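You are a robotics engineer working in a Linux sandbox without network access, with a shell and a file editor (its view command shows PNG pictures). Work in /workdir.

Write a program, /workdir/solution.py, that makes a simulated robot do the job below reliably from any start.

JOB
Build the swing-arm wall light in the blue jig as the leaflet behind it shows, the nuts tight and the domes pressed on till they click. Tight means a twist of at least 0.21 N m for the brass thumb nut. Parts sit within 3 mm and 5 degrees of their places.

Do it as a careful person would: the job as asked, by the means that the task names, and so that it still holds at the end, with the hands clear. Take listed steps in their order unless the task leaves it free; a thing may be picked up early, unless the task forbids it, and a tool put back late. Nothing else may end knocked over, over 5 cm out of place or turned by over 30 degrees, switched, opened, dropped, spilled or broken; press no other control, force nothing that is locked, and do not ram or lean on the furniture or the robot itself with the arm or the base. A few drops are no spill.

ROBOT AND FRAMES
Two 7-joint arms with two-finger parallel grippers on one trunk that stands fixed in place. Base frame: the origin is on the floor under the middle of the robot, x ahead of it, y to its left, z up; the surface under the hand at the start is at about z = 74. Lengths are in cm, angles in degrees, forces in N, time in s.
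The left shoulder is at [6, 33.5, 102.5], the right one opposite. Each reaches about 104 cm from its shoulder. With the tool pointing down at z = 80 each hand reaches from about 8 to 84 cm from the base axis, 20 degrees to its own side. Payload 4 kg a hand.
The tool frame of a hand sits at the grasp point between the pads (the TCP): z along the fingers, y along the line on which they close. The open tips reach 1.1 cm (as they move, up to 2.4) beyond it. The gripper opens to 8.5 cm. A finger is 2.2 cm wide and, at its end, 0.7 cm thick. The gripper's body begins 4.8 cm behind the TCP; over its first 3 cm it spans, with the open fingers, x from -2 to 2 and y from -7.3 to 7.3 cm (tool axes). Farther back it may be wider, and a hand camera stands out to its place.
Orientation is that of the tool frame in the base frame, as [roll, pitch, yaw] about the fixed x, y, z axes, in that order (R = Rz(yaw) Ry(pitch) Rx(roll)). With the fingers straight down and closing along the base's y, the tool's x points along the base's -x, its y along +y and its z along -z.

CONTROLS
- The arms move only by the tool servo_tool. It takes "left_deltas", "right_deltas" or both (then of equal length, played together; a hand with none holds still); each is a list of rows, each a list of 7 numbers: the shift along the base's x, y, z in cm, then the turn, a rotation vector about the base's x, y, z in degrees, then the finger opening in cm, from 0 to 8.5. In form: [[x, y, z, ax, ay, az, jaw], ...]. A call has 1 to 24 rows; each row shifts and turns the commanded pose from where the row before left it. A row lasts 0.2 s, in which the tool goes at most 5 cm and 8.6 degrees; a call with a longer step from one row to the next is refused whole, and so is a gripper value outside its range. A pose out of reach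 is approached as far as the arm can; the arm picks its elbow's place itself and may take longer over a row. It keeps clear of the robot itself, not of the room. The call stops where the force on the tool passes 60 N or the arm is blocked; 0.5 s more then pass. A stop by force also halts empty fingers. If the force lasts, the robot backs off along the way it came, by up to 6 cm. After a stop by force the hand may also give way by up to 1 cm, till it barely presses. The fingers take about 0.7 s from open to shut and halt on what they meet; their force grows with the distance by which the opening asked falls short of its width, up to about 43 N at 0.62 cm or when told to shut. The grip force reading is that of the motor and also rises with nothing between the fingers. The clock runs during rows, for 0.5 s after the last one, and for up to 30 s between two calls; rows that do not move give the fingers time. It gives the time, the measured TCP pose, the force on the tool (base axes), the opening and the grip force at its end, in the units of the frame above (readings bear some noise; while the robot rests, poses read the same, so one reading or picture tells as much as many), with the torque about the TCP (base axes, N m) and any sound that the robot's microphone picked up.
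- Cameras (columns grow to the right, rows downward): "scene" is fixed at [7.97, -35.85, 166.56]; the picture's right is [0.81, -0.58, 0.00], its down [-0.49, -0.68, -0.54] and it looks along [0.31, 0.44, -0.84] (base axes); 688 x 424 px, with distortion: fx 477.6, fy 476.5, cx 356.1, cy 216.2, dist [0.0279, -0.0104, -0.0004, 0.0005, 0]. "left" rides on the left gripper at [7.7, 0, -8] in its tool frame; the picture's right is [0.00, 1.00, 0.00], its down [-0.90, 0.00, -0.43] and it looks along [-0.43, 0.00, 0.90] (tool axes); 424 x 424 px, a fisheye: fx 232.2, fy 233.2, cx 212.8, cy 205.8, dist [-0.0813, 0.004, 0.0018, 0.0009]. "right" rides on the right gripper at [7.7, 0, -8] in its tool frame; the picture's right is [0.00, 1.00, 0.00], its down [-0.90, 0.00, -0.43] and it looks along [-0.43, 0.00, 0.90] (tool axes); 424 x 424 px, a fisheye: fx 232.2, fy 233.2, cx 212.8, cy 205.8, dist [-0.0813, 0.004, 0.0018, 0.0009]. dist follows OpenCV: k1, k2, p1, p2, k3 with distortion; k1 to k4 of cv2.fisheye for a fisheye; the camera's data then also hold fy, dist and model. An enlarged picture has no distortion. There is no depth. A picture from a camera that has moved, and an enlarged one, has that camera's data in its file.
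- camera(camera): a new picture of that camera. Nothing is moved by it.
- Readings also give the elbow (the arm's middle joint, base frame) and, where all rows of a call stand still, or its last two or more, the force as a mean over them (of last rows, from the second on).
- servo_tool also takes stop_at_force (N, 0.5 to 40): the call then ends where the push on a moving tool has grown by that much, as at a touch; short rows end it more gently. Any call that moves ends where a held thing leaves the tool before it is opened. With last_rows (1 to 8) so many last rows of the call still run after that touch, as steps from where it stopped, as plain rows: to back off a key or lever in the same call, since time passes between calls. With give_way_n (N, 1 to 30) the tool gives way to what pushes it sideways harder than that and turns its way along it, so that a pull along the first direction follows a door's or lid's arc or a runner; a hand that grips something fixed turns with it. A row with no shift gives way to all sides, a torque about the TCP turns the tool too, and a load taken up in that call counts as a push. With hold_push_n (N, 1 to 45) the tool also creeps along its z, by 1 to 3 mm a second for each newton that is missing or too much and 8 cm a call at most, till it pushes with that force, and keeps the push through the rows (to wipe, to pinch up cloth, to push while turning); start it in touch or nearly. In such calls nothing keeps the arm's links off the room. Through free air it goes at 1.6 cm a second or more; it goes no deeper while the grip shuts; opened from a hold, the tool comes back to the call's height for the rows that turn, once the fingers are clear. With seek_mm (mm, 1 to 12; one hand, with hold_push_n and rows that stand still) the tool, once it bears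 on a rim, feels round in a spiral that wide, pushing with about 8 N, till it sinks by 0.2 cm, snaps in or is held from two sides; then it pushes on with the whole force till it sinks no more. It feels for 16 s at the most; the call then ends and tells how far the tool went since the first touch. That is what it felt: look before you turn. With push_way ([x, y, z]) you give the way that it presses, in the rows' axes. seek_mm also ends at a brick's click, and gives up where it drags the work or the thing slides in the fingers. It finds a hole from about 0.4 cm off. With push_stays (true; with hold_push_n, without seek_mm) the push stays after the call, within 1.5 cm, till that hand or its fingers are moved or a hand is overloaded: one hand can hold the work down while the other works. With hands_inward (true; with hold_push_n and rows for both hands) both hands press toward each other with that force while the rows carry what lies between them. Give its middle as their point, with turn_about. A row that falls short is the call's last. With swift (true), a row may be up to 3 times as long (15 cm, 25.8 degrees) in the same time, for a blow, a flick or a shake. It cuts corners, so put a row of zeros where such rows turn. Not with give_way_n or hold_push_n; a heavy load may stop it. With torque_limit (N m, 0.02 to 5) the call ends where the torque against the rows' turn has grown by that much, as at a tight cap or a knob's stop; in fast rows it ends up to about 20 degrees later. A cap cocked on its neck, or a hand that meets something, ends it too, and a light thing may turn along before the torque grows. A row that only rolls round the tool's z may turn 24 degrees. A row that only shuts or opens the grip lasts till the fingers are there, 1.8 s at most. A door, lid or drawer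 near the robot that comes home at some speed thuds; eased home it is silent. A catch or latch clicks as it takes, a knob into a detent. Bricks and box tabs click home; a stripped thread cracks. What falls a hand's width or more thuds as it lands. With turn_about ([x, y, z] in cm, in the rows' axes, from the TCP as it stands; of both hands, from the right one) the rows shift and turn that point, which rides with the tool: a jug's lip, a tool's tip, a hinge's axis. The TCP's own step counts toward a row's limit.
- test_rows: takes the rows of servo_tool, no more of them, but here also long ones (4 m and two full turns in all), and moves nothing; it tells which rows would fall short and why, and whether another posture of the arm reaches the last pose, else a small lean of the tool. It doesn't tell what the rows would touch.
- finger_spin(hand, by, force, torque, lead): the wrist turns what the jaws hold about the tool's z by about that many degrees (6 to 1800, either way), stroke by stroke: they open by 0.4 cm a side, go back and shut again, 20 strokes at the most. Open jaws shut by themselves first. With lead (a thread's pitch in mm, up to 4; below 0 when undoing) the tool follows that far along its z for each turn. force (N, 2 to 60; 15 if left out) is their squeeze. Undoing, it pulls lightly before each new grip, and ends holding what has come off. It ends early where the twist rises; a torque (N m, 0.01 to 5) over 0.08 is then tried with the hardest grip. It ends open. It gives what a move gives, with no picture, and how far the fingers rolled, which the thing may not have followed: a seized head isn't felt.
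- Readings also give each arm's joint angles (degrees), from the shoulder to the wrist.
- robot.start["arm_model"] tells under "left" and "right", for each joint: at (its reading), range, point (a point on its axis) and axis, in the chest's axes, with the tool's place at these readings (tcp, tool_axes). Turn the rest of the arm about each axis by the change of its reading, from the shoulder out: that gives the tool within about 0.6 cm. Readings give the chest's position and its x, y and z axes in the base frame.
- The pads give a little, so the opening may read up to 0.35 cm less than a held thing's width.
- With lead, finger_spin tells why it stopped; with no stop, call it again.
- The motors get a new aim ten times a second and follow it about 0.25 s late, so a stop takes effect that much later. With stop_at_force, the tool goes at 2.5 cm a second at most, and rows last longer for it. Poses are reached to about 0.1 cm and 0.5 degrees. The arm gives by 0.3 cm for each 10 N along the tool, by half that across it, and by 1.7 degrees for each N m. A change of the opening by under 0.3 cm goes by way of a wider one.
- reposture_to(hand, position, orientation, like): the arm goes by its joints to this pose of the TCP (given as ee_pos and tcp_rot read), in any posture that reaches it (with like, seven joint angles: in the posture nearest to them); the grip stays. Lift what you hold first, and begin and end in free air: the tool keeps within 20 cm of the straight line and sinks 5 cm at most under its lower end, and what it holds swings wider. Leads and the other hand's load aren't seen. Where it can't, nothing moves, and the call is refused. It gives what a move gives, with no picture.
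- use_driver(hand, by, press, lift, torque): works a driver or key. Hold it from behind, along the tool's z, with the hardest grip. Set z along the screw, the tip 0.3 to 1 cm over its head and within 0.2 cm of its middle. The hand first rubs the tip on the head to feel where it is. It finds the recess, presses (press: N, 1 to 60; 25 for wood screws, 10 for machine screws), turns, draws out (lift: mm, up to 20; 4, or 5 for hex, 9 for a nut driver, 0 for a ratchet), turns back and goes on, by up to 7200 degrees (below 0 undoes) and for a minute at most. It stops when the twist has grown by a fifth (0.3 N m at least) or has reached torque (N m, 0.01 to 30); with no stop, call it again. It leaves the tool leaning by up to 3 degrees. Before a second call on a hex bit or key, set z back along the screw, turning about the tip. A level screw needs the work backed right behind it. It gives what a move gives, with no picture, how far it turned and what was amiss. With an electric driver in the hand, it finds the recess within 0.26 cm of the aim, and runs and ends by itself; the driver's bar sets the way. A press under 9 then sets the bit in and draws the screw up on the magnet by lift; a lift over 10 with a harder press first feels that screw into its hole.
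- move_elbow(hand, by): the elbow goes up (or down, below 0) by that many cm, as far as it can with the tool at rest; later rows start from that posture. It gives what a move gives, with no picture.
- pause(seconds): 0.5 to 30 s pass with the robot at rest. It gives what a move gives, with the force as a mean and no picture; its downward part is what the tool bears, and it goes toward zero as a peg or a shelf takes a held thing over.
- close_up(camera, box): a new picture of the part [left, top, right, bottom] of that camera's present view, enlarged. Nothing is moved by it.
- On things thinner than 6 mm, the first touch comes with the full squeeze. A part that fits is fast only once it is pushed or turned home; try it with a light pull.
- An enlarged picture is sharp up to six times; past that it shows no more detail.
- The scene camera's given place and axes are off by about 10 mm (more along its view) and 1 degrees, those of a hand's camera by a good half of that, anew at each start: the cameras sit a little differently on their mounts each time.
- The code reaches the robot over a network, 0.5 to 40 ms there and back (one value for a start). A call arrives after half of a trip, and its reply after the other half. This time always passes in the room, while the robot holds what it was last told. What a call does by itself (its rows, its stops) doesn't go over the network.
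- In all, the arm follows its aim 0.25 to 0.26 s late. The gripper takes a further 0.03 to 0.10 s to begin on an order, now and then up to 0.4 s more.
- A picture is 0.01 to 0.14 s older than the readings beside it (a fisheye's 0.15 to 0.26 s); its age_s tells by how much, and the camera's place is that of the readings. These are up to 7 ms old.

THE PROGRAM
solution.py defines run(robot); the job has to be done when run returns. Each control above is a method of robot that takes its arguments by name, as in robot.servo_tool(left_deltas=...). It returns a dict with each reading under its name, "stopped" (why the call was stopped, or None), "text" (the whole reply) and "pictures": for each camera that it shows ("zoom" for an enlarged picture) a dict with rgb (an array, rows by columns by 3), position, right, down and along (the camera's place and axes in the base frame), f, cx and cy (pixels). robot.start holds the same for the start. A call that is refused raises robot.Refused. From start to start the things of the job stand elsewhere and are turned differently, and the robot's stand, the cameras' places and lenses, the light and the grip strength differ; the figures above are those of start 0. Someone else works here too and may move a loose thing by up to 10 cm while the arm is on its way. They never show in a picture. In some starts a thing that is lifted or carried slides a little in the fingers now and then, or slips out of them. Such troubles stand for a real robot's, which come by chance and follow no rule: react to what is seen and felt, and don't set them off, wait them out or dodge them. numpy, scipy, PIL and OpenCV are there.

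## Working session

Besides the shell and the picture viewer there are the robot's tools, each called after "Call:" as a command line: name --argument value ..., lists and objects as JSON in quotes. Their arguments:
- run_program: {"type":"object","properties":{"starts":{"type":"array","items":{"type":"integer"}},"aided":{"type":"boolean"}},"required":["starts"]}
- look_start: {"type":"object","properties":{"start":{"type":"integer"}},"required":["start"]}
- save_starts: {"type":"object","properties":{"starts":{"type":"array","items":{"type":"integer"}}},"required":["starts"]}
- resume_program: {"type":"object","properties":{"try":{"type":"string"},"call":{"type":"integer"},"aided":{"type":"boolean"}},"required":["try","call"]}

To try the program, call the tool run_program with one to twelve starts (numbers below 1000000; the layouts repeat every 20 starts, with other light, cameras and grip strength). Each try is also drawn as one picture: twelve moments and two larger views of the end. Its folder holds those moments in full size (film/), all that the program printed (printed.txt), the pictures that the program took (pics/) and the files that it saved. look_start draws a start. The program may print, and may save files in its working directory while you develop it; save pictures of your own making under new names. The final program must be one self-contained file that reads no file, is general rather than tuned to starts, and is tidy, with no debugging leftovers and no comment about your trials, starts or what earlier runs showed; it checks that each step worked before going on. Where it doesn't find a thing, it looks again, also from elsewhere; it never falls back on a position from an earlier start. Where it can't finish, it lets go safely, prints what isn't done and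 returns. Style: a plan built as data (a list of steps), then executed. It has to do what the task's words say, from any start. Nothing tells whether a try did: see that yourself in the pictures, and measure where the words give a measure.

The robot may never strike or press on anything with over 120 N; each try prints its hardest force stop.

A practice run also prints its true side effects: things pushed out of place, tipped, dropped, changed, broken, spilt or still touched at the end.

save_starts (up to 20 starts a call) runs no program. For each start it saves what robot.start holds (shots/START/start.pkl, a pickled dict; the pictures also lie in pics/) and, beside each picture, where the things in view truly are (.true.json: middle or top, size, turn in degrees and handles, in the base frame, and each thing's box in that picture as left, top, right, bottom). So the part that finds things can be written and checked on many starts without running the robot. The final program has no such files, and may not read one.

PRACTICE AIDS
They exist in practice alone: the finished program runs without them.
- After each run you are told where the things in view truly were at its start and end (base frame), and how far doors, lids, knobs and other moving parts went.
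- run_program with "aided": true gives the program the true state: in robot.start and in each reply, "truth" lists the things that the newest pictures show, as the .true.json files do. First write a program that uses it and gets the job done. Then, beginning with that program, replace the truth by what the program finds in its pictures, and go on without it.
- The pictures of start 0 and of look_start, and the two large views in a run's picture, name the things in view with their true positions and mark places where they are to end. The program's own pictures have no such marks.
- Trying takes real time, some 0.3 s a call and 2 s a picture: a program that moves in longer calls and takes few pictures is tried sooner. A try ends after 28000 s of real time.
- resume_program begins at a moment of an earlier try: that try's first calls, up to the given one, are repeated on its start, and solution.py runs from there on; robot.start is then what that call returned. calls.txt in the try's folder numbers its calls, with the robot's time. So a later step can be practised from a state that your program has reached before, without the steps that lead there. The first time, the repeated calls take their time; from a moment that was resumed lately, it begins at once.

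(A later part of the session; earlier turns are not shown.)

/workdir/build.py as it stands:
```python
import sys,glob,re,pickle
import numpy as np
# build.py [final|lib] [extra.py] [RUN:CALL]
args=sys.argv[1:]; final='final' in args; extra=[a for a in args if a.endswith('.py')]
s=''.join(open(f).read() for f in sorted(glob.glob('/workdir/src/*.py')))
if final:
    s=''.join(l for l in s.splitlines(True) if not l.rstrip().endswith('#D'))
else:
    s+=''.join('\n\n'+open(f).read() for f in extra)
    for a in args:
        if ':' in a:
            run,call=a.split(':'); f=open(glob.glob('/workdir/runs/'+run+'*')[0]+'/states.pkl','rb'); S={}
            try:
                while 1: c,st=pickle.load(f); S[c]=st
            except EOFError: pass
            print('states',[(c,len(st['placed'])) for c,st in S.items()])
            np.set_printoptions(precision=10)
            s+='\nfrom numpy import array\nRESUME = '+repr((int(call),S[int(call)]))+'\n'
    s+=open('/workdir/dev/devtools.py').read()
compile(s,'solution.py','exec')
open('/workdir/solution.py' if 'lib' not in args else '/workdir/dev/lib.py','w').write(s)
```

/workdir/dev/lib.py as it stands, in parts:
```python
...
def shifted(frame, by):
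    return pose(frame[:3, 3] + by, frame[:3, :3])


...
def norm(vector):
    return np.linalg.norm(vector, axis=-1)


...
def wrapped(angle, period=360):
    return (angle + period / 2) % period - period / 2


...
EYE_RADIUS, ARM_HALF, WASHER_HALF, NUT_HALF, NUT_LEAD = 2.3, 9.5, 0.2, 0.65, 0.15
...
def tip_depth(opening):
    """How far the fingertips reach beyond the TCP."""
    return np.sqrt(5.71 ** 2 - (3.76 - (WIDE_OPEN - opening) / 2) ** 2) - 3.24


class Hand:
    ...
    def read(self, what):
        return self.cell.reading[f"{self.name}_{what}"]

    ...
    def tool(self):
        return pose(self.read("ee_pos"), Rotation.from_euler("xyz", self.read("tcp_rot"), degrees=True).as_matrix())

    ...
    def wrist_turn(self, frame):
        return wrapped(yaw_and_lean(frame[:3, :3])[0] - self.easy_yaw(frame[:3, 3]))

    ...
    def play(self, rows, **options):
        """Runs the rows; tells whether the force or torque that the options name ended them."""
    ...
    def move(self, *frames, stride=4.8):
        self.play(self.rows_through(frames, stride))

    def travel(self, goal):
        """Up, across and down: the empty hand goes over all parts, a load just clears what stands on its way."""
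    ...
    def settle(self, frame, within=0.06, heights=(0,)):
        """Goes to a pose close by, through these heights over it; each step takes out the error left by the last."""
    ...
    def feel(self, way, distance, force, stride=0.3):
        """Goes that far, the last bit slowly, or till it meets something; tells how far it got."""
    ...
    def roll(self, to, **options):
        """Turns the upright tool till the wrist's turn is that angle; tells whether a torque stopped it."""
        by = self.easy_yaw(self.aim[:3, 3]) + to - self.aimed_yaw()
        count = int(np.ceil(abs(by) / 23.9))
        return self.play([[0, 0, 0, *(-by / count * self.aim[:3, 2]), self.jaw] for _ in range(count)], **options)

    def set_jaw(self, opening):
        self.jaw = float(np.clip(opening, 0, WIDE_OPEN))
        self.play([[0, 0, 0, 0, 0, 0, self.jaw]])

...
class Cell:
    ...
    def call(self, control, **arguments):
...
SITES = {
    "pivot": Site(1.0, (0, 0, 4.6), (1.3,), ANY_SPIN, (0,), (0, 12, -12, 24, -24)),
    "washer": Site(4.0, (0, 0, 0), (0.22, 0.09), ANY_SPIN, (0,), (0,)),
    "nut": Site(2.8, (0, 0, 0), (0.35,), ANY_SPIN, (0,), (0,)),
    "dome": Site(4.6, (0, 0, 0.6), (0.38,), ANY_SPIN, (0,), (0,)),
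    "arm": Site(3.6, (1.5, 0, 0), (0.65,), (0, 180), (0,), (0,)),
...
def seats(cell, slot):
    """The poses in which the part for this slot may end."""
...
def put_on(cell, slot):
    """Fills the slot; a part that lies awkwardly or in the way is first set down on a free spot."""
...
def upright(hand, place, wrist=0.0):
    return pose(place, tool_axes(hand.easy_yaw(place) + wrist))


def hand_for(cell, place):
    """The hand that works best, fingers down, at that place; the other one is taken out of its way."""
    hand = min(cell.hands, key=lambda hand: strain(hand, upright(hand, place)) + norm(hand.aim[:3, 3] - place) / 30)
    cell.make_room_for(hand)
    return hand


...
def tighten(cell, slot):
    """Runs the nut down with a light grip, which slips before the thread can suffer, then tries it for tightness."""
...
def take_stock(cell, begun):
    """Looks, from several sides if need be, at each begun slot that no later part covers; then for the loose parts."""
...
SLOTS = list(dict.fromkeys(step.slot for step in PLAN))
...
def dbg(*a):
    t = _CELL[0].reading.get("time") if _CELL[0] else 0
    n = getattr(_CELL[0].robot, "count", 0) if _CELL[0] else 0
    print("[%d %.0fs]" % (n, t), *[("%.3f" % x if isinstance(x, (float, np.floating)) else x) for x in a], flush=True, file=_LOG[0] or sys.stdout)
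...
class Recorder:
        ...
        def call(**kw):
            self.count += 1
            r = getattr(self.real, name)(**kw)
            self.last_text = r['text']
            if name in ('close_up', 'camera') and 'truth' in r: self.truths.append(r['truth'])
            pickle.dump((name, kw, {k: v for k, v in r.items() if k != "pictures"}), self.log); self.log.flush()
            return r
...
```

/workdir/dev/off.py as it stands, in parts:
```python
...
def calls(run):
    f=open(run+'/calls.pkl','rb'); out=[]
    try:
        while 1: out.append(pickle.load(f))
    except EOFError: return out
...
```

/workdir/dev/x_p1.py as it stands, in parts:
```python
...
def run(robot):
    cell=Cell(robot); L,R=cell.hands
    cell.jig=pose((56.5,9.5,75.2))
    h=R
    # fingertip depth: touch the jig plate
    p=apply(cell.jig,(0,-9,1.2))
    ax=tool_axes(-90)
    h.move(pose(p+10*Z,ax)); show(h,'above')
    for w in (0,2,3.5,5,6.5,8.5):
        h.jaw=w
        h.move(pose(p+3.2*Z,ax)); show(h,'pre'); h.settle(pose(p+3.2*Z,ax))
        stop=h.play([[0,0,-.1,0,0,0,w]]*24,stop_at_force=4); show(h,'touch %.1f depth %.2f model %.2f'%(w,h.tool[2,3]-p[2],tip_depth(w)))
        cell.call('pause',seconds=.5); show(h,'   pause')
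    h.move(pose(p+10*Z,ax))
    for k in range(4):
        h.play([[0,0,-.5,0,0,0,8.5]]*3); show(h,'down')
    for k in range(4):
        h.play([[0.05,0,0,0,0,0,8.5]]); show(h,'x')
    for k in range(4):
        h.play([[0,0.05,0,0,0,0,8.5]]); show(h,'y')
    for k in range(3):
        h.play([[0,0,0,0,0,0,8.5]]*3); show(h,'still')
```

```bash
cd /workdir; cat > /tmp/t.py <<'EOF'
exec(open('/workdir/dev/off.py').read())
C=calls('/workdir/runs/022_start19')
print(C[5][2].keys())
t=C[5][2]['truth']; T=t['things'] if isinstance(t,dict) else t
print([x for x in T if 'nut' in x['name']][:3])
last=None
for i,c in enumerate(C[1:]):
    t=c[2].get('truth')
    if not t: continue
    T=t['things'] if isinstance(t,dict) else t
    s=[(x['name'][-5:],x['turn'] if 'turn' in x else None,x['centre'][2]) for x in T if norm(np.array(x['centre'][:2])-[46.5,-12.7])<1]
    if s!=last: print(i+468,c[0],s); last=s
EOF
python3 /tmp/t.py | cut -c1-600 | head -40
```

```text
dict_keys(['stopped', 'text', 'time', 'left_ee_pos', 'left_tcp_rot', 'left_force', 'left_mean force', 'left_wrist_torque', 'left_opening', 'left_grasp_force', 'left_joint angles', 'left_elbow', 'right_ee_pos', 'right_tcp_rot', 'right_force', 'right_mean force', 'right_wrist_torque', 'right_opening', 'right_grasp_force', 'right_joint angles', 'right_elbow', 'chest position', 'chest axes', 'truth'])
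[{'name': 'brass thumb nut', 'centre': [31.7, 0.6, 75.8], 'size': [2.8, 2.8, 1.3], 'yaw': -90.0, 'tilt': 0, 'foot_top_z': [75.2, 76.5]}, {'name': 'brass thumb nut', 'centre': [46.5, -12.7, 83.1], 'size': [2.8, 2.8, 1.3], 'yaw': -102.0, 'tilt': 0, 'foot_top_z': [82.5, 83.8]}, {'name': 'brass thumb nut', 'centre': [31.7, -14.0, 75.8], 'size': [2.8, 2.8, 1.3], 'yaw': -90.0, 'tilt': 0, 'foot_top_z': [75.2, 76.5]}]
468 servo_tool [('pivot', None, 81.0), ('asher', None, 80.5), ('b nut', None, 83.1)]
```

```bash
cd /workdir; cat > /tmp/t.py <<'EOF'
exec(open('/workdir/dev/off.py').read())
def trace(run,xy,lo=0,hi=9999,off=0):
    C=calls('/workdir/runs/'+run); last=None; out=[]
    for i,c in enumerate(C[1:],1):
        t=c[2].get('truth')
        if not t or not lo<=i+off<=hi: continue
        T=t['things'] if isinstance(t,dict) else t
        s=[(x['yaw']) for x in T if norm(np.array(x['centre'][:2])-xy)<1 and ('nut' in x['name'] or 'pivot' in x['name'])]
        if s!=last: out.append('%d%s %s'%(i+off,c[0][0],s)); last=s
    print(run,*out,sep='; ')
trace('022_start19',[46.5,-12.7],off=467)
trace('021_start19',[46.5,-12.7],440,470)
trace('021_start19',[46.5,21.7],515,550)
trace('021_start19',[54.5,4.5],590,615)
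trace('021_start22',[41.5,-17.7],380,440)
EOF
python3 /tmp/t.py | cut -c1-1600; grep -E "stroke|spin|short" runs/021_start19/log.txt | sed -n 1,60p | tail -42 | cut -c1-150 | head -24
```

```text
022_start19; 468s [-92.0, -102.0]; 484s [-93.0, -102.0]; 487p [-93.0, -103.0]; 513p [-93.0, -104.0]; 514s [-93.0, -103.0]; 516s [-93.0, -104.0]; 552s [-93.0, -105.0]; 598s [-93.0, -106.0]; 631p [-93.0, -107.0]; 717p [-93.0, -108.0]; 772s [-93.0, -109.0]; 811p [-92.0, -108.0]; 823p [-92.0, -107.0]; 846s [-92.0, -106.0]
021_start19; 440s [-93.0, -114.0]; 442s [-93.0, -47.0]; 447s [-93.0, 21.0]; 452s [-93.0, -92.0]; 457s [-93.0, -96.0]; 460f [-93.0, -102.0]; 464f [-92.0, -102.0]
021_start19; 515s [-93.0, -178.0]; 520s [-93.0, -111.0]; 525s [-93.0, -44.0]; 530s [-93.0, 24.0]; 535s [-93.0, -99.0]; 538f [-93.0, -108.0]; 540f [-93.0, -109.0]
021_start19; 590s [87.0, 100.0]; 591s [87.0, 166.0]; 596s [87.0, -126.0]; 602s [87.0, -59.0]; 607s [87.0, 9.0]; 610f [87.0, -103.0]
021_start22; 380s [-93.0, 134.0]; 383s [-93.0, -165.0]; 388s [-93.0, -117.0]; 393s [-93.0, -64.0]; 397s [-93.0, -98.0]; 400f [-92.0, -103.0]
[140 200s]    short: right [ 0.01  0.11 -0.26] [-0.12  0.33  0.17] [23.3, 58.6, -23.4, 54.9, 9.6, 74.0, -69.1] stopped in row 7 (right hand): the forc
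[198 276s]    short: right [-0.05  0.13 -0.42] [ 0.07 -0.34 -0.2 ] [4.8, 45.4, -31.9, 94.0, 29.4, 49.7, -48.7] stopped in row 13 (right hand): the for
[224 308s]    short: right [ 0.07 -0.   -0.39] [-0.11 -0.19 -0.23] [-3.3, 45.0, -47.9, 102.5, 42.7, 51.3, -3.9] stopped in row 3 (right hand): the for
[252 342s]    short: left [ 0.12 -0.05 -0.28] [ 0.13  0.52 -0.05] [11.6, 32.9, -5.7, 108.1, 5.2, 39.9, 9.1] stopped in row 3 (left hand): the force on
[280 374s]    short: left [-0.02  0.02 -0.35] [ 0.17 -0.52  0.08] [27.3, 47.7, -5.8, 76.2, 5.2, 58.0, -4.1] stopped in row 2 (left hand): the force on
[305 406s]    short: left [ 0.05  0.11 -0.19] [0.1  0.07 0.06] [11.2, 38.9, -2.8, 93.2, 0.1, 54.9, -13.6] stopped in row 24 (left hand): the force on 
[408 530s]    short: right [ 0.    0.1  -1.17] [-0.22  0.09 -0.29] [-7.3, 44.4, -55.5, 100.1, 42.8, 58.6, -4.0] stopped in row 10 (right hand): the fo
[417 544s]    stroke 0.925 [-0.04 -0.03  0.98] 2.810 2.900 [0.02, -0.04, 0.0] [69.8, 53.2, 77.4, 102.7, -55.2, 72.2, -104.8]
[422 556s]    stroke 0.796 [-0.1   0.07  0.79] 2.760 4.100 [0.05, 0.03, 0.0] [70.5, 55.6, 80.2, 102.6, -57.3, 74.7, -103.9]
[427 568s]    stroke 0.667 [-0.07 -0.01  0.65] 2.770 3.900 [-0.01, 0.03, -0.01] [69.8, 53.4, 77.1, 102.9, -55.4, 71.7, -105.4]
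[432 580s]    stroke 0.537 [-0.11  0.03  0.54] 2.770 4.600 [-0.02, 0.01, -0.04] [70.2, 55.4, 79.4, 102.8, -57.3, 74.1, -103.7]
[437 591s]    stroke 0.408 [-0.04 -0.    0.39] 2.760 3.600 [-0.02, 0.02, -0.02] [68.6, 51.2, 73.2, 102.8, -53.0, 68.8, -107.4]
[442 603s]    stroke 0.279 [-0.01 -0.05  0.28] 2.750 3.800 [-0.01, 0.01, 0.01] [69.0, 52.3, 74.6, 103.0, -54.3, 69.7, -106.1]
[447 615s]    stroke 0.150 [-0.03 -0.03  0.18] 2.770 3.700 [-0.01, 0.01, -0.03] [69.7, 54.3, 77.2, 103.0, -56.3, 71.9, -104.4]
[452 629s]    stroke 0.021 [-0.05 -0.05  0.01] 2.780 4.200 [0.01, -0.14, 0.02] [68.3, 51.2, 72.4, 103.1, -53.0, 67.9, -106.9]
[457 644s]    stroke -0.108 [-0.02 -0.04  0.04] 2.780 3.500 [-0.01, -0.04, -0.02] [68.6, 52.0, 73.8, 103.1, -54.1, 69.0, -106.4]
[460 678s]    spin 0.300 fingers rolled: 360.0 | strokes: 3
[462 690s]    spin 0.250 fingers rolled: 60.0 | strokes: 1
[464 706s]    spin 0.225 fingers rolled: 52.0 | strokes: 2 | stopped: the twist at the wrist rose to the torque asked for
[491 736s]    short: left [-0.07  0.05 -1.6 ] [ 0.15  0.56 -0.06] [-0.6, 30.0, -22.3, 106.4, 15.0, 46.2, 30.7] stopped in row 7 (left hand): the force
[500 750s]    stroke 0.833 [-0.01 -0.05  0.85] 2.740 3.400 [-0.01, -0.09, 0.0] [-27.9, 58.7, -81.3, 105.9, 61.5, 74.6, 99.7]
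[505 762s]    stroke 0.704 [-0.05 -0.    0.73] 2.740 4.300 [0.0, -0.02, -0.04] [-27.7, 57.0, -79.1, 106.0, 60.0, 72.3, 100.8]
[510 774s]    stroke 0.574 [-0.02 -0.02  0.58] 2.760 4.200 [-0.02, 0.0, 0.0] [-27.2, 55.0, -76.5, 106.1, 58.5, 69.9, 102.1]
[515 787s]    stroke 0.445 [-0.02 -0.03  0.46] 2.770 4.200 [-0.01, 0.09, 0.04] [-27.6, 56.8, -78.5, 106.3, 60.2, 71.5, 100.9]
```

```bash
cd /workdir; cat > dev/x_tq.py <<'EOF'
def resumed(cell):
    grip = SITES["nut"]
    slots = [s for s in SLOTS if s.kind == "nut"]
    def ang(place):
        t = cell.reading["truth"]; T = t["things"] if isinstance(t, dict) else t
        return [x["yaw"] for x in T if norm(np.array(x["centre"][:2]) - place[:2]) < 1 and ("nut" in x["name"] or "pivot" in x["name"])]
    slot = slots[0]
    seat = seats(cell, slot)[0][:3, 3]
    lowest = seat + (tip_depth(grip.width) - grip.overlaps[0]) * Z
    hand = hand_for(cell, lowest); hand.jaw = grip.width + 0.9
    def state(*label):
        dbg(*label, "ang", ang(seat), "wrist %.0f" % hand.wrist_turn(hand.tool), hand.tool[:3, 3] - seat, hand.read("opening"), hand.read("grasp_force"), hand.read("force"), hand.read("wrist_torque"))
    hand.travel(upright(hand, lowest + 3 * Z, 60))
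    hand.settle(upright(hand, lowest, 60), within=0.05)
    state("begin")
    # is the stop clean of noise?
    for lim in (0.03, 0.06):
        state("free", lim, hand.roll(-60, torque_limit=lim)); hand.roll(60)
    # fast strokes
    for lim in (0.24, 0.28, 0.32, 0.4):
        hand.settle(upright(hand, lowest, 100), within=0.1)
        hand.set_jaw(0)
        state("fast", lim, hand.roll(-100, torque_limit=lim))
        hand.set_jaw(grip.width + 0.9)
    # pressing on top
    for opening, push in ((1.5, 25), (1.5, 40), (2.1, 40)):
        top = seat + (NUT_HALF + tip_depth(opening)) * Z
        hand.move(upright(hand, top + 1.0 * Z, 40)); hand.set_jaw(opening)
        hand.settle(upright(hand, top + 0.5 * Z, 40), within=0.05)
        hand.feel(-Z, 1.0, 4); state("touch", opening)
        hand.play([[0, 0, -push * 0.03 / 4, 0, 0, 0, hand.jaw]] * 4); state("pressed", push)
        for step in (2, 2, 2, 4, 10, 10):
            hand.play([[0, 0, 0, *(step * hand.aim[:3, 2]), hand.jaw]]); state("   turn", step)
        hand.move(shifted(hand.aim, 2.5 * Z)); state("lifted")
EOF
python3 build.py dev/x_tq.py 021_start19:467 >/dev/null
```

```text
(no output)
```

Call:
resume_program --try "021_start19" --call 467 --aided true

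```text
start 19: the program crashed; ended at 808 s after 69 calls; force stops 0; side effects: sw nut1 is still touched; picture: runs/023_start19/film.png
truly, at the start (base frame, cm): short twin-rod arm middle [45.3, 31.0, 76.1], turned -180.0 degrees; short twin-rod arm middle [45.3, -22.0, 76.1], turned -180.0 degrees; black wall bracket middle [49.0, 43.5, 76.5], turned 158.0 degrees; black lamp head middle [47.3, -33.2, 77.4], turned 175.0 degrees; flat-sided brass pivot middle [26.4, 31.4, 77.6], turned 90.0 degrees; red friction washer middle [32.0, 23.0, 76.6], turned -90.0 degrees; flat-sided brass pivot middle [38.7, 15.7, 78.3], turned -90.0 degrees; red friction washer middle [32.0, 15.7, 76.6], turned -90.0 degrees; flat-sided brass pivot middle [38.7, 8.4, 78.3], turned -90.0 degrees; red friction washer middle [32.0, 8.4, 76.6], turned -90.0 degrees; brass thumb nut middle [31.7, 0.6, 75.8], turned -90.0 degrees; brass dome middle [38.5, 0.6, 76.3], turned -90.0 degrees; brass thumb nut middle [31.7, -6.7, 75.8], turned -90.0 degrees; brass dome middle [38.5, -6.7, 76.3], turned -90.0 degrees; brass thumb nut middle [31.7, -14.0, 75.8], turned -90.0 degrees; brass dome middle [38.5, -14.0, 76.3], turned -90.0 degrees
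truly, at the end (base frame, cm): short twin-rod arm middle [50.7, 12.8, 79.4], turned 115.0 degrees; short twin-rod arm middle [50.6, -3.8, 81.6], turned -115.0 degrees; black wall bracket middle [49.8, 21.7, 81.6], turned -90.0 degrees; black lamp head middle [51.3, -12.6, 79.4], turned -90.0 degrees; flat-sided brass pivot middle [54.5, 4.5, 81.0], turned 90.0 degrees; flat-sided brass pivot middle [46.6, 21.7, 81.0], turned -90.0 degrees; flat-sided brass pivot middle [46.5, -12.7, 81.0], turned -93.0 degrees; brass thumb nut middle [31.7, 0.6, 75.8], turned -90.0 degrees; brass dome middle [38.5, 0.6, 76.3], turned -90.0 degrees; brass thumb nut middle [46.5, -12.7, 83.1], turned -105.0 degrees; brass dome middle [38.5, -6.7, 76.3], turned -90.0 degrees; brass thumb nut middle [31.7, -14.0, 75.8], turned -90.0 degrees; brass dome middle [38.5, -14.0, 76.3], turned -90.0 degrees; blue pivot jig middle [51.2, 4.5, 78.6], turned -90.0 degrees; swing light kit board middle [44.5, 4.5, 76.0], turned -90.0 degrees; wall light leaflet middle [73.1, 2.6, 87.3], turned -90.0 degrees
Traceback (most recent call last):
  File "solution.py", line 1926, in run
    globals().get("resumed", work)(restore(rec, RESUME[1]))
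    ~~~~~~~~~~~~~~~~~~~~~~~~~~~~~~^^^^^^^^^^^^^^^^^^^^^^^^^
  File "solution.py", line 1836, in resumed
    hand.play([[0, 0, 0, *(step * hand.aim[:3, 2]), hand.jaw]]); state("   turn", step)
    ~~~~~~~~~^^^^^^^^^^^^^^^^^^^^^^^^^^^^^^^^^^^^^^^^^^^^^^^^^^
  File "solution.py", line 762, in play
    raise Trouble(stop)
<run_path>.Trouble: stopped in row 1 (right hand): the held thing left the tool; the commanded pose is now the measured one
```

```bash
cd /workdir; grep -v -E "settled|short:" runs/023*/log.txt | cut -c1-200
```

```text
[470 712s] begin ang [-92.0, -102.0] wrist 60 [-0.    0.02  2.08] 3.680 0.100 [0.8, -0.7, 0.7] [-0.03, 0.01, 0.0]
[471 714s] free 0.030 False ang [-92.0, -102.0] wrist -61 [-0.01  0.03  2.15] 3.680 0.000 [0.7, 0.0, -0.1] [-0.01, 0.02, 0.04]
[473 719s] free 0.060 False ang [-92.0, -102.0] wrist -60 [-0.1   0.1   2.02] 3.680 0.100 [-0.7, 0.0, 0.6] [0.03, 0.02, -0.01]
[477 725s] fast 0.240 True ang [-92.0, -102.0] wrist 59 [-0.01 -0.06  2.  ] 2.780 20.900 [0.0, -1.3, 0.7] [-0.04, -0.08, -0.03]
[483 736s] fast 0.280 False ang [-93.0, -103.0] wrist -100 [-0.    0.03  2.11] 2.740 20.400 [0.2, 0.4, 2.3] [0.02, 0.05, 0.21]
[490 751s] fast 0.320 False ang [-93.0, -104.0] wrist -100 [-0.01  0.01  2.17] 2.750 20.500 [-0.6, 0.7, 1.6] [0.04, 0.11, 0.11]
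[495 766s] fast 0.400 False ang [-93.0, -104.0] wrist -100 [-0.    0.12  2.11] 2.770 20.000 [0.2, 1.8, 2.3] [0.02, 0.07, 0.08]
[503 777s] touch 1.500 ang [-93.0, -104.0] wrist 40 [-0.01 -0.    2.98] 1.460 0.100 [-0.5, 0.2, 0.9] [0.01, 0.05, -0.02]
[504 778s] pressed 25 ang [-93.0, -104.0] wrist 40 [ 0.02 -0.02  2.97] 1.530 0.800 [-4.9, -2.0, 17.1] [-0.03, 0.21, 0.03]
[505 779s]    turn 2 ang [-93.0, -104.0] wrist 38 [ 0.04 -0.04  2.97] 1.530 1.300 [-3.9, -0.7, 17.3] [-0.03, 0.15, 0.13]
[506 780s]    turn 2 ang [-93.0, -104.0] wrist 36 [ 0.04 -0.04  2.97] 1.530 0.800 [-1.6, -2.4, 17.2] [0.0, 0.18, 0.19]
[507 781s]    turn 2 ang [-93.0, -104.0] wrist 34 [ 0.02 -0.07  3.  ] 1.530 0.800 [-2.9, -2.3, 16.4] [0.14, 0.17, 0.15]
[508 781s]    turn 4 ang [-93.0, -104.0] wrist 30 [ 0.06 -0.07  3.  ] 1.480 0.000 [-2.8, -3.8, 17.0] [0.06, 0.17, 0.14]
[509 782s]    turn 10 ang [-93.0, -104.0] wrist 20 [ 0.12 -0.06  2.98] 1.480 0.200 [-2.2, -1.3, 16.2] [-0.07, 0.13, 0.12]
[510 783s]    turn 10 ang [-93.0, -104.0] wrist 10 [ 0.11 -0.08  2.98] 1.480 0.100 [-1.4, -2.0, 16.4] [-0.09, 0.14, 0.16]
[511 784s] lifted ang [-93.0, -104.0] wrist 10 [ 0.04 -0.01  4.76] 1.480 0.100 [-0.4, 0.5, 0.4] [0.01, -0.04, 0.03]
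[516 790s] touch 1.500 ang [-93.0, -104.0] wrist 40 [0.02 0.05 2.99] 1.480 0.000 [0.2, 0.2, -0.7] [0.02, 0.02, 0.0]
[517 791s] pressed 40 ang [-93.0, -104.0] wrist 40 [0.11 0.04 2.98] 1.590 2.400 [-5.7, -2.2, 25.0] [-0.02, 0.19, 0.03]
[518 792s]    turn 2 ang [-93.0, -104.0] wrist 39 [0.09 0.05 2.98] 1.550 1.400 [-4.4, -2.3, 25.6] [0.0, 0.22, 0.2]
[519 792s]    turn 2 ang [-93.0, -104.0] wrist 37 [0.1  0.04 2.98] 1.550 1.000 [-3.4, -2.3, 25.4] [-0.06, 0.1, 0.21]
[520 793s]    turn 2 ang [-93.0, -104.0] wrist 35 [0.13 0.04 2.98] 1.530 1.300 [-3.4, -2.3, 24.9] [-0.1, 0.15, 0.19]
[521 794s]    turn 4 ang [-93.0, -104.0] wrist 30 [ 0.18 -0.    2.97] 1.570 1.300 [-4.5, -1.8, 26.0] [-0.08, 0.15, 0.21]
[522 795s]    turn 10 ang [-93.0, -104.0] wrist 21 [0.27 0.02 2.97] 1.540 0.700 [-1.1, -2.5, 23.0] [-0.04, 0.14, 0.17]
[523 795s]    turn 10 ang [-93.0, -104.0] wrist 11 [0.31 0.02 2.97] 1.540 1.200 [-1.1, -2.3, 24.9] [-0.08, 0.14, 0.19]
[524 796s] lifted ang [-93.0, -104.0] wrist 10 [-0.02  0.06  4.35] 1.490 0.100 [-0.4, -1.0, -0.3] [0.02, 0.02, -0.03]
[529 802s] touch 2.100 ang [-93.0, -104.0] wrist 40 [0.06 0.04 2.98] 2.050 0.000 [0.0, -0.4, 0.4] [-0.04, 0.01, 0.02]
[530 803s] pressed 40 ang [-93.0, -104.0] wrist 40 [0.1  0.01 2.91] 2.240 2.300 [-4.7, -2.4, 24.4] [0.0, 0.32, 0.04]
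[531 804s]    turn 2 ang [-93.0, -104.0] wrist 38 [ 0.09 -0.    2.91] 2.200 2.400 [-4.6, -3.4, 26.7] [0.0, 0.36, 0.07]
[532 805s]    turn 2 ang [-93.0, -104.0] wrist 36 [ 0.07 -0.    2.91] 2.200 2.100 [-4.3, -4.1, 26.4] [0.03, 0.26, 0.19]
[533 806s]    turn 2 ang [-93.0, -104.0] wrist 34 [ 0.1  -0.02  2.91] 2.240 2.200 [-5.2, -3.3, 24.6] [0.05, 0.26, 0.15]
[534 806s]    turn 4 ang [-93.0, -104.0] wrist 30 [ 0.07 -0.03  2.92] 2.190 2.300 [-5.7, -3.8, 24.9] [0.05, 0.3, 0.22]
[535 807s]    turn 10 ang [-93.0, -105.0] wrist 20 [ 0.05 -0.04  2.93] 2.190 1.400 [-6.1, -4.4, 25.4] [-0.02, 0.28, 0.21]
```

```bash
cd /workdir; cat > dev/x_tq.py <<'EOF'
def resumed(cell):
    grip = SITES["nut"]
    slots = [s for s in SLOTS if s.kind == "nut"]
    def ang(place):
        t = cell.reading["truth"]; T = t["things"] if isinstance(t, dict) else t
        return [x["yaw"] for x in T if norm(np.array(x["centre"][:2]) - place[:2]) < 1 and ("nut" in x["name"] or "pivot" in x["name"])]
    def state(hand, seat, *label):
        dbg(*label, "ang", ang(seat), "wrist %.0f" % hand.wrist_turn(hand.tool), hand.tool[:3, 3] - seat, hand.read("opening"), hand.read("force"), hand.read("wrist_torque"), str(cell.reading["stopped"])[:60])
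    def thumb(hand, seat, limits):
        opening = 1.4
        top = seat + (NUT_HALF + tip_depth(opening)) * Z
        hand.travel(upright(hand, top + 1.5 * Z, 40)); hand.set_jaw(opening)
        for limit in limits:
            hand.settle(upright(hand, top + 0.5 * Z, 40), within=0.05)
            hand.feel(-Z, 1.0, 4); state(hand, seat, "touch")
            cell.call("servo_tool", **{hand.name + "_deltas": [[0, 0, 0, 0, 0, 0, opening]] * 6}, hold_push_n=42); state(hand, seat, "push")
            cell.call("servo_tool", **{hand.name + "_deltas": [[0, 0, 0, *(1.5 * hand.aim[:3, 2]), opening]] * 24}, hold_push_n=42, torque_limit=limit); state(hand, seat, "turn", limit)
            hand.aim = hand.tool
            cell.call("servo_tool", **{hand.name + "_deltas": [[0, 0, 0.7, 0, 0, 0, opening]] * 3}); state(hand, seat, "lifted")
            hand.aim = hand.tool
    slot = slots[0]; seat = seats(cell, slot)[0][:3, 3]
    hand = hand_for(cell, seat); hand.jaw = 3
    thumb(hand, seat, (0.22, 0.26, 0.3, 0.35))
    hand.move(shifted(hand.aim, 5 * Z))
    put_on(cell, slots[1])
    def home(cell, hand):
        seat = seats(cell, slots[1])[0][:3, 3]
        state(hand, seat, "light stall")
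        hand.move(shifted(hand.aim, 2.5 * Z))
        thumb(hand, seat, (0.06, 0.1, 0.14, 0.18, 0.22, 0.26, 0.3, 0.35))
        return True
    globals()["twist_home"] = home
    tighten(cell, slots[1])
EOF
python3 build.py dev/x_tq.py 021_start19:467 >/dev/null
```

```text
(no output)
```

Call:
resume_program --try "021_start19" --call 467 --aided true

```text
start 19: the program crashed; ended at 765 s after 41 calls; force stops 0; side effects: none; picture: runs/024_start19/film.png
truly, at the start (base frame, cm): short twin-rod arm middle [45.3, 31.0, 76.1], turned -180.0 degrees; short twin-rod arm middle [45.3, -22.0, 76.1], turned -180.0 degrees; black wall bracket middle [49.0, 43.5, 76.5], turned 158.0 degrees; black lamp head middle [47.3, -33.2, 77.4], turned 175.0 degrees; flat-sided brass pivot middle [26.4, 31.4, 77.6], turned 90.0 degrees; red friction washer middle [32.0, 23.0, 76.6], turned -90.0 degrees; flat-sided brass pivot middle [38.7, 15.7, 78.3], turned -90.0 degrees; red friction washer middle [32.0, 15.7, 76.6], turned -90.0 degrees; flat-sided brass pivot middle [38.7, 8.4, 78.3], turned -90.0 degrees; red friction washer middle [32.0, 8.4, 76.6], turned -90.0 degrees; brass thumb nut middle [31.7, 0.6, 75.8], turned -90.0 degrees; brass dome middle [38.5, 0.6, 76.3], turned -90.0 degrees; brass thumb nut middle [31.7, -6.7, 75.8], turned -90.0 degrees; brass dome middle [38.5, -6.7, 76.3], turned -90.0 degrees; brass thumb nut middle [31.7, -14.0, 75.8], turned -90.0 degrees; brass dome middle [38.5, -14.0, 76.3], turned -90.0 degrees
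truly, at the end (base frame, cm): short twin-rod arm middle [50.7, 12.8, 79.4], turned 115.0 degrees; short twin-rod arm middle [50.7, -3.7, 81.6], turned -116.0 degrees; black wall bracket middle [49.8, 21.8, 81.6], turned -90.0 degrees; black lamp head middle [51.3, -12.6, 79.4], turned -90.0 degrees; flat-sided brass pivot middle [54.6, 4.5, 81.0], turned 90.0 degrees; flat-sided brass pivot middle [46.6, 21.8, 81.0], turned -90.0 degrees; flat-sided brass pivot middle [46.5, -12.6, 81.0], turned -93.0 degrees; brass thumb nut middle [31.3, 0.5, 75.8], turned -93.0 degrees; brass dome middle [38.5, 0.6, 76.3], turned -90.0 degrees; brass thumb nut middle [46.5, -12.6, 83.1], turned -102.0 degrees; brass dome middle [38.5, -6.7, 76.3], turned -90.0 degrees; brass thumb nut middle [31.7, -14.0, 75.8], turned -90.0 degrees; brass dome middle [38.5, -14.0, 76.3], turned -90.0 degrees; swing light kit board middle [44.5, 4.5, 76.0], turned -90.0 degrees; blue pivot jig middle [51.3, 4.6, 78.6], turned -90.0 degrees; blue barrel plug middle [62.9, -37.2, 74.6], turned -19.0 degrees
Traceback (most recent call last):
  File "solution.py", line 1925, in run
    globals().get("resumed", work)(restore(rec, RESUME[1]))
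    ~~~~~~~~~~~~~~~~~~~~~~~~~~~~~~^^^^^^^^^^^^^^^^^^^^^^^^^
  File "solution.py", line 1828, in resumed
    put_on(cell, slots[1])
    ~~~~~~^^^^^^^^^^^^^^^^
  File "solution.py", line 1587, in put_on
    return build_in(cell, choice.hand, slot)
  File "solution.py", line 1544, in build_in
    part.frame = felt = insert(cell, hand, slot)
                        ~~~~~~^^^^^^^^^^^^^^^^^^
  File "solution.py", line 1492, in insert
    hand.travel(above if slot.kind == "pivot" else past_load(hand, above, tips))
    ~~~~~~~~~~~^^^^^^^^^^^^^^^^^^^^^^^^^^^^^^^^^^^^^^^^^^^^^^^^^^^^^^^^^^^^^^^^^
  File "solution.py", line 796, in travel
    self.move(*frames[first:first + size], stride=4.8 if self.load is None else 3.5)
    ~~~~~~~~~^^^^^^^^^^^^^^^^^^^^^^^^^^^^^^^^^^^^^^^^^^^^^^^^^^^^^^^^^^^^^^^^^^^^^^^
  File "solution.py", line 774, in move
    self.play(self.rows_through(frames, stride))
    ~~~~~~~~~^^^^^^^^^^^^^^^^^^^^^^^^^^^^^^^^^^^
  File "solution.py", line 760, in play
    raise Trouble(f"the {kind} has slipped out of the fingers")
<run_path>.Trouble: the nut has slipped out of the fingers
```

```bash
cd /workdir; grep -E " ang |stroke|TROUBLE" runs/024*/log.txt | cut -c1-200
```

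```text
[472 714s] touch ang [-92.0, -102.0] wrist 40 [-0.02  0.01  2.98] 1.320 [1.2, 0.1, 0.4] [0.07, 0.0, 0.03] stopped in row 7 (right hand): the force on the tool changed
[473 716s] push ang [-92.0, -102.0] wrist 40 [0.02 0.02 2.95] 1.470 [-7.6, -8.5, 43.6] [-0.08, 0.49, 0.04] None
[474 717s] turn 0.220 ang [-92.0, -102.0] wrist 40 [0.09 0.06 2.99] 1.370 [-0.9, -0.8, 1.1] [0.01, 0.01, 0.0] stopped in row 2 (right hand): the torque grew by the amount
[475 718s] lifted ang [-92.0, -102.0] wrist 40 [0.09 0.03 5.05] 1.370 [0.4, 0.4, -0.1] [0.02, 0.0, 0.0] None
[477 720s] touch ang [-92.0, -102.0] wrist 40 [-0.   -0.    2.99] 1.400 [0.1, 0.1, 1.3] [-0.02, 0.01, 0.01] stopped in row 7 (right hand): the force on the tool changed
[478 722s] push ang [-93.0, -102.0] wrist 40 [ 0.04 -0.    2.97] 1.480 [-7.4, -8.8, 41.9] [0.0, 0.52, 0.04] None
[479 723s] turn 0.260 ang [-93.0, -102.0] wrist 40 [ 0.14 -0.    2.99] 1.370 [-0.7, -1.7, 1.2] [-0.01, 0.0, -0.01] stopped in row 3 (right hand): the torque grew by the amount
[480 724s] lifted ang [-93.0, -102.0] wrist 40 [0.12 0.04 5.07] 1.370 [-0.1, -0.1, 0.6] [-0.01, 0.02, -0.01] None
[482 727s] touch ang [-93.0, -102.0] wrist 40 [-0.    0.05  2.99] 1.370 [0.2, 0.1, 0.2] [0.03, 0.02, 0.0] stopped in row 6 (right hand): the force on the tool changed
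[483 728s] push ang [-93.0, -102.0] wrist 40 [0.05 0.05 2.96] 1.460 [-6.4, -7.3, 44.7] [-0.07, 0.43, 0.05] None
[484 737s] turn 0.300 ang [-93.0, -102.0] wrist 4 [0.17 0.19 2.93] 1.640 [-5.6, -3.1, 42.2] [-0.33, 0.23, 0.27] None
[485 738s] lifted ang [-93.0, -102.0] wrist 5 [0.19 0.16 2.98] 1.370 [0.1, -0.5, 3.3] [0.01, 0.01, 0.02] stopped in row 2 (right hand): the held thing left the tool;
[490 744s] touch ang [-93.0, -102.0] wrist 40 [-0.01  0.07  2.99] 1.370 [-0.2, -0.2, 0.0] [-0.03, 0.02, 0.0] stopped in row 7 (right hand): the force on the tool changed
[491 746s] push ang [-93.0, -102.0] wrist 40 [0.03 0.05 2.95] 1.460 [-7.8, -7.3, 41.7] [0.12, 0.36, -0.09] None
[492 746s] turn 0.350 ang [-93.0, -102.0] wrist 40 [ 0.11 -0.    2.98] 1.360 [-0.2, -1.7, 2.0] [-0.01, -0.01, -0.03] stopped in row 2 (right hand): the torque grew by the amount
[493 748s] lifted ang [-93.0, -102.0] wrist 40 [0.08 0.05 5.05] 1.360 [0.5, -0.7, 0.0] [0.02, 0.02, -0.01] None
```

```bash
cd /workdir; python3 - <<'EOF'
s=open('dev/x_tq.py').read()
s=s.replace('''    thumb(hand, seat, (0.22, 0.26, 0.3, 0.35))
    hand.move(shifted(hand.aim, 5 * Z))
    put_on(cell, slots[1])
''','''    for k in range(4):
        try:
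            put_on(cell, slots[1]); break
        except Trouble as why:
            dbg("TROUBLE", why); take_stock(cell, {slots[1]})
''')
s=s.replace('''        thumb(hand, seat, (0.06, 0.1, 0.14, 0.18, 0.22, 0.26, 0.3, 0.35))
''','''        thumb(hand, seat, (0.08, 0.14, 0.2, 0.26, 0.3, 0.33))
        lowest = seat + (tip_depth(grip.width) - grip.overlaps[0]) * Z
        hand.set_jaw(3.7)
        for k in range(3):
            hand.settle(upright(hand, lowest, 100), within=0.1)
            hand.set_jaw(0); hand.roll(-100, torque_limit=0.4); state(hand, seat, "side")
            hand.set_jaw(3.7)
''')
s=s.replace('''            cell.call("servo_tool", **{hand.name + "_deltas": [[0, 0, 0.7, 0, 0, 0, opening]] * 3}); state(hand, seat, "lifted")
            hand.aim = hand.tool
''','''            for k in range(2):
                cell.call("servo_tool", **{hand.name + "_deltas": [[0, 0, 0.4, 0, 0, 0, opening]] * 3})
            hand.aim = hand.tool
''')
open('dev/x_tq.py','w').write(s)
EOF
python3 build.py dev/x_tq.py 021_start19:467 >/dev/null
```

```text
(no output)
```

Call:
resume_program --try "021_start19" --call 467 --aided true

```text
start 19: the program ran to its end; ended at 929 s after 125 calls; force stops 0; side effects: none; picture: runs/025_start19/film.png
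truly, at the start (base frame, cm): short twin-rod arm middle [45.3, 31.0, 76.1], turned -180.0 degrees; short twin-rod arm middle [45.3, -22.0, 76.1], turned -180.0 degrees; black wall bracket middle [49.0, 43.5, 76.5], turned 158.0 degrees; black lamp head middle [47.3, -33.2, 77.4], turned 175.0 degrees; flat-sided brass pivot middle [26.4, 31.4, 77.6], turned 90.0 degrees; red friction washer middle [32.0, 23.0, 76.6], turned -90.0 degrees; flat-sided brass pivot middle [38.7, 15.7, 78.3], turned -90.0 degrees; red friction washer middle [32.0, 15.7, 76.6], turned -90.0 degrees; flat-sided brass pivot middle [38.7, 8.4, 78.3], turned -90.0 degrees; red friction washer middle [32.0, 8.4, 76.6], turned -90.0 degrees; brass thumb nut middle [31.7, 0.6, 75.8], turned -90.0 degrees; brass dome middle [38.5, 0.6, 76.3], turned -90.0 degrees; brass thumb nut middle [31.7, -6.7, 75.8], turned -90.0 degrees; brass dome middle [38.5, -6.7, 76.3], turned -90.0 degrees; brass thumb nut middle [31.7, -14.0, 75.8], turned -90.0 degrees; brass dome middle [38.5, -14.0, 76.3], turned -90.0 degrees
truly, at the end (base frame, cm): short twin-rod arm middle [50.6, 12.9, 79.4], turned 114.0 degrees; short twin-rod arm middle [50.5, -3.8, 81.6], turned -115.0 degrees; black wall bracket middle [49.8, 21.7, 81.6], turned -92.0 degrees; black lamp head middle [51.2, -12.6, 79.4], turned -89.0 degrees; flat-sided brass pivot middle [54.5, 4.5, 81.0], turned 90.0 degrees; flat-sided brass pivot middle [46.5, 21.8, 81.0], turned -93.0 degrees; flat-sided brass pivot middle [46.5, -12.7, 81.0], turned -92.0 degrees; brass thumb nut middle [46.5, 21.8, 83.1], turned -109.0 degrees; brass dome middle [38.5, 0.6, 76.3], turned -90.0 degrees; brass thumb nut middle [46.5, -12.7, 83.1], turned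 -102.0 degrees; brass dome middle [38.5, -6.7, 76.3], turned -90.0 degrees; brass thumb nut middle [31.7, -14.0, 75.8], turned -90.0 degrees; brass dome middle [38.5, -14.0, 76.3], turned -90.0 degrees; blue pivot jig middle [51.3, 4.5, 78.6], turned -90.0 degrees; swing light kit board middle [44.5, 4.5, 76.0], turned -90.0 degrees; wall light leaflet middle [73.1, 2.6, 87.3], turned -90.0 degrees
real time 428 s, cpu 2 s, 505 views
```

```bash
cd /workdir; grep -E " ang |stroke|TROUBLE" runs/025*/log.txt | cut -c1-170
```

```text
[498 749s]    stroke 0.882 [ 0.06 -0.01  0.97] 2.750 3.900 [0.04, 0.04, -0.01] [-28.3, 57.7, -80.2, 105.5, 60.1, 73.3, 101.3]
[503 760s]    stroke 0.753 [0.02 0.04 0.81] 2.790 4.700 [0.01, -0.01, 0.0] [-28.3, 59.4, -82.0, 105.7, 61.8, 75.2, 100.0]
[508 772s]    stroke 0.624 [0.04 0.02 0.63] 2.770 3.800 [0.01, 0.05, 0.03] [-27.9, 57.4, -79.2, 105.6, 60.0, 72.6, 101.4]
[513 784s]    stroke 0.495 [0.03 0.03 0.53] 2.720 4.700 [-0.04, 0.04, -0.02] [-27.0, 53.4, -74.0, 105.8, 56.2, 67.7, 104.8]
[518 796s]    stroke 0.366 [0.04 0.04 0.43] 2.760 3.800 [-0.03, 0.02, -0.01] [-27.9, 57.3, -78.7, 105.8, 59.9, 71.9, 101.4]
[523 808s]    stroke 0.236 [0.06 0.04 0.27] 2.760 3.900 [-0.02, 0.05, 0.03] [-27.7, 56.5, -77.5, 106.0, 59.4, 70.7, 101.9]
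[528 820s]    stroke 0.107 [0.04 0.05 0.12] 2.750 4.100 [-0.01, 0.06, 0.0] [-27.2, 54.8, -75.0, 106.0, 57.6, 68.5, 103.3]
[533 833s]    stroke -0.022 [-0.05 -0.07  0.03] 2.810 4.500 [-0.01, 0.0, -0.03] [-20.7, 42.7, -56.4, 106.6, 43.3, 55.0, 83.2]
[534 834s] light stall ang [-93.0, -99.0] wrist -122 [-0.05  0.05  2.06] 3.690 [-0.7, -0.3, -0.6] [-0.02, -0.01, 0.0] None
[539 843s] touch ang [-93.0, -99.0] wrist 40 [-0.03  0.02  2.99] 1.380 [-0.1, -0.4, 0.0] [0.0, 0.01, 0.02] stopped in row 7 (left hand): the force on the tool changed 
[540 845s] push ang [-93.0, -99.0] wrist 40 [ 0.07 -0.11  2.96] 1.610 [-7.6, 2.4, 41.6] [0.26, 0.44, 0.03] None
[541 846s] turn 0.080 ang [-92.0, -100.0] wrist 40 [ 0.11 -0.1   3.  ] 1.360 [-0.6, -0.3, 2.8] [-0.05, 0.0, -0.02] stopped in row 2 (left hand): the torque grew by the am
[546 851s] touch ang [-92.0, -100.0] wrist 40 [ 0.09 -0.05  2.99] 1.360 [0.5, 0.1, -0.2] [0.03, 0.02, 0.01] stopped in row 7 (left hand): the force on the tool changed 
[547 853s] push ang [-92.0, -100.0] wrist 40 [ 0.14 -0.13  2.96] 1.570 [-9.0, 3.1, 42.2] [0.26, 0.42, 0.03] None
[548 854s] turn 0.140 ang [-92.0, -102.0] wrist 40 [ 0.19 -0.17  3.  ] 1.360 [-0.7, -0.3, 3.0] [0.01, -0.02, -0.01] stopped in row 2 (left hand): the torque grew by the a
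[553 859s] touch ang [-92.0, -102.0] wrist 40 [ 0.12 -0.01  3.01] 1.360 [-0.4, 0.1, 1.0] [0.01, 0.01, -0.02] stopped in row 7 (left hand): the force on the tool changed 
[554 861s] push ang [-92.0, -102.0] wrist 40 [ 0.14 -0.12  2.97] 1.550 [-7.9, 2.2, 42.6] [0.25, 0.47, -0.01] None
[555 862s] turn 0.200 ang [-92.0, -103.0] wrist 40 [ 0.22 -0.08  3.01] 1.370 [-0.9, 1.0, 3.4] [-0.03, -0.04, 0.0] stopped in row 2 (left hand): the torque grew by the amo
[560 868s] touch ang [-92.0, -103.0] wrist 40 [ 0.   -0.06  2.99] 1.370 [-0.2, 0.0, -0.4] [-0.03, 0.02, 0.02] stopped in row 7 (left hand): the force on the tool changed 
[561 869s] push ang [-92.0, -103.0] wrist 40 [ 0.07 -0.15  2.97] 1.560 [-9.0, 3.1, 42.2] [0.28, 0.4, 0.03] None
[562 870s] turn 0.260 ang [-92.0, -104.0] wrist 40 [ 0.14 -0.09  2.98] 1.320 [-1.2, 0.0, 4.8] [-0.01, 0.0, 0.04] stopped in row 2 (left hand): the torque grew by the amou
[566 875s] touch ang [-92.0, -104.0] wrist 40 [ 0.03 -0.    2.99] 1.360 [-0.7, -0.1, 1.0] [-0.02, 0.02, -0.01] stopped in row 7 (left hand): the force on the tool changed
[567 877s] push ang [-92.0, -104.0] wrist 40 [ 0.09 -0.09  2.96] 1.570 [-7.9, 2.4, 41.6] [0.26, 0.42, 0.02] None
[568 878s] turn 0.300 ang [-92.0, -104.0] wrist 39 [ 0.12 -0.08  3.  ] 1.370 [-1.5, 0.4, 3.2] [-0.01, 0.02, -0.02] stopped in row 3 (left hand): the torque grew by the am
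[572 883s] touch ang [-92.0, -104.0] wrist 40 [ 0.02 -0.02  2.98] 1.370 [0.2, -0.1, 1.1] [-0.02, 0.01, -0.04] stopped in row 7 (left hand): the force on the tool changed 
[573 885s] push ang [-92.0, -104.0] wrist 40 [ 0.06 -0.15  2.94] 1.610 [-8.6, 1.8, 43.0] [0.26, 0.49, 0.05] None
[574 886s] turn 0.330 ang [-92.0, -104.0] wrist 39 [ 0.1  -0.17  2.99] 1.330 [-0.8, -0.2, 0.2] [0.02, 0.0, 0.0] stopped in row 3 (left hand): the torque grew by the amoun
[580 899s] side ang [-93.0, -107.0] wrist -100 [ 0.01 -0.02  2.12] 2.750 [2.9, 0.0, 1.6] [0.06, -0.01, -0.02] None
[584 912s] side ang [-93.0, -108.0] wrist -100 [0.06 0.01 2.09] 2.730 [2.8, -0.1, 1.7] [-0.01, -0.09, 0.03] None
[588 926s] side ang [-93.0, -109.0] wrist -100 [ 0.04 -0.    2.09] 2.760 [4.1, -1.5, 0.4] [-0.06, -0.11, 0.02] None
```

```bash
cd /workdir; cat > /tmp/t.py <<'EOF'
exec(open('/workdir/dev/off.py').read())
for run in sorted(glob.glob('/workdir/runs/021_*')):
    C=calls(run); out=[]; i=1
    def rel(c,xy):
        t=c[2]['truth']; T=t['things'] if isinstance(t,dict) else t
        g=lambda k:[x['yaw'] for x in T if norm(np.array(x['centre'][:2])-xy)<1 and k in x['name']]
        return g('nut')[0]-g('pivot')[0] if g('nut') and g('pivot') else np.nan
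    while i<len(C):
        if C[i][0]=='finger_spin':
            h=C[i][1]['hand']; xy=np.array(C[i][2][h+'_ee_pos'][:2]); j=i
            while j+2<len(C) and C[j+2][0]=='finger_spin': j+=2
            out.append('%.0f deg (%s)'%(wrapped(rel(C[i-1],xy)-rel(C[j],xy)),C[j][1]['torque'])); i=j
        i+=1
    F=max(c[2].get('left_grasp_force',0) for c in C[1:])
    print(run[-7:],'grip %.0f'%F,*out)
EOF
python3 /tmp/t.py
```

```text
_start0 grip 44 26 deg (0.3) 7 deg (0.3) 23 deg (0.3)
start11 grip 42 14 deg (0.3) 18 deg (0.3) 13 deg (0.3)
start19 grip 21 7 deg (0.225) 10 deg (0.225) 112 deg (0.3)
start21 grip 30 7 deg (0.3) 11 deg (0.3) 8 deg (0.25)
start22 grip 42 6 deg (0.3) 14 deg (0.3) 16 deg (0.3)
start26 grip 41 12 deg (0.3) 16 deg (0.3) 12 deg (0.3)
start27 grip 27 11 deg (0.3) 12 deg (0.3) 13 deg (0.3)
_start3 grip 29 12 deg (0.3) 15 deg (0.3) 9 deg (0.3)
start32 grip 38 8 deg (0.3) 5 deg (0.3) 26 deg (0.3) 12 deg (0.3)
start33 grip 34 29 deg (0.3) 12 deg (0.3) 28 deg (0.3)
start35 grip 27 8 deg (0.3) 7 deg (0.3) 11 deg (0.3)
_start4 grip 25 10 deg (0.225) 8 deg (0.225) 12 deg (0.25)
```

```bash
cd /workdir; sed -n '/^def twist_home/,/^def press/p' src/g_skills.py; grep -n "SOCKET\|glare\|felt" src/*.py | cut -c1-160
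```

```text
def twist_home(cell, hand):
    """Turns the nut with a firm twist; should the fingers slip before that, a lesser one still proves it tight."""
    for by, torque in ((360, 0.3), (60, 0.25), (60, 0.225)):
        hand.roll(60)
        reply = cell.call("finger_spin", hand=hand.name, by=by, torque=torque, lead=10 * NUT_LEAD)
        dbg("   spin", torque, notes(reply))  #D
        hand.aim = hand.tool
        if "twist" in reply["text"] and "torque asked for" in reply["text"]:
            return True
    return False


def tighten(cell, slot):
    """Runs the nut down with a light grip, which slips before the thread can suffer, then tries it for tightness."""
    nut, grip = cell.placed[slot], SITES["nut"]
    lowest = seats(cell, slot)[0][:3, 3] + (tip_depth(grip.width) - grip.overlaps[0]) * Z
    height = nut.frame[2, 3] - cell.jig[2, 3] - slot.height
    hand = hand_for(cell, lowest)
    hand.jaw = grip.width + 0.9
    hand.travel(upright(hand, lowest + (height + 3) * Z, hand.wrist_turn(hand.aim)))
    for _ in range(int(height / NUT_LEAD * 360 / (2 * STROKE)) + 7):
        hand.roll(STROKE)
        hand.settle(upright(hand, lowest + max(height, 0) * Z, STROKE), within=0.15)
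        hand.set_jaw(grip.width - 0.25)
        stop = hand.roll(-STROKE, torque_limit=0.1)
        dbg("   stroke", height, hand.tool[:3, 3] - lowest, hand.read("opening"), hand.read("grasp_force"), hand.read("wrist_torque"), hand.read("joint angles"))  #D
        hand.set_jaw(grip.width + 0.9)
        height -= NUT_LEAD * (STROKE - hand.wrist_turn(hand.aim)) / 360
        if (stop or height < -0.2) and twist_home(cell, hand):
            break
    else:
        raise Trouble("the nut does not come tight")
    hand.move(shifted(hand.aim, 5 * Z), stride=2.0)
    if not confirm(cell, slot, nut, hand.picture(nut.corners)) or nut.frame[2, 3] - cell.jig[2, 3] > slot.height + 0.55:
        raise Trouble("the nut is not seen down on the eye")
    nut.fast = True


def press(cell, slot):
src/a_kit.py:73:SOCKET = Shape([(BRASS, lathe([(0, 1.76), (0.02, 1.76)]))], spacing=0.2)
src/b_pictures.py:80:        glare = np.maximum(ramp(light, 0.2, 0.4), ramp(smooth[..., 1], 238, 250))
src/b_pictures.py:81:        brass = np.maximum(ramp(yellow, 0.33, 0.48), 0.8 * glare)
src/c_finder.py:173:        return on_back if agreement(views, SOCKET, on_back, others) > 0.6 else frame
src/g_skills.py:215:    part.frame = felt = insert(cell, hand, slot)
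src/g_skills.py:220:    part.frame[2, 3] = felt[2, 3]
```

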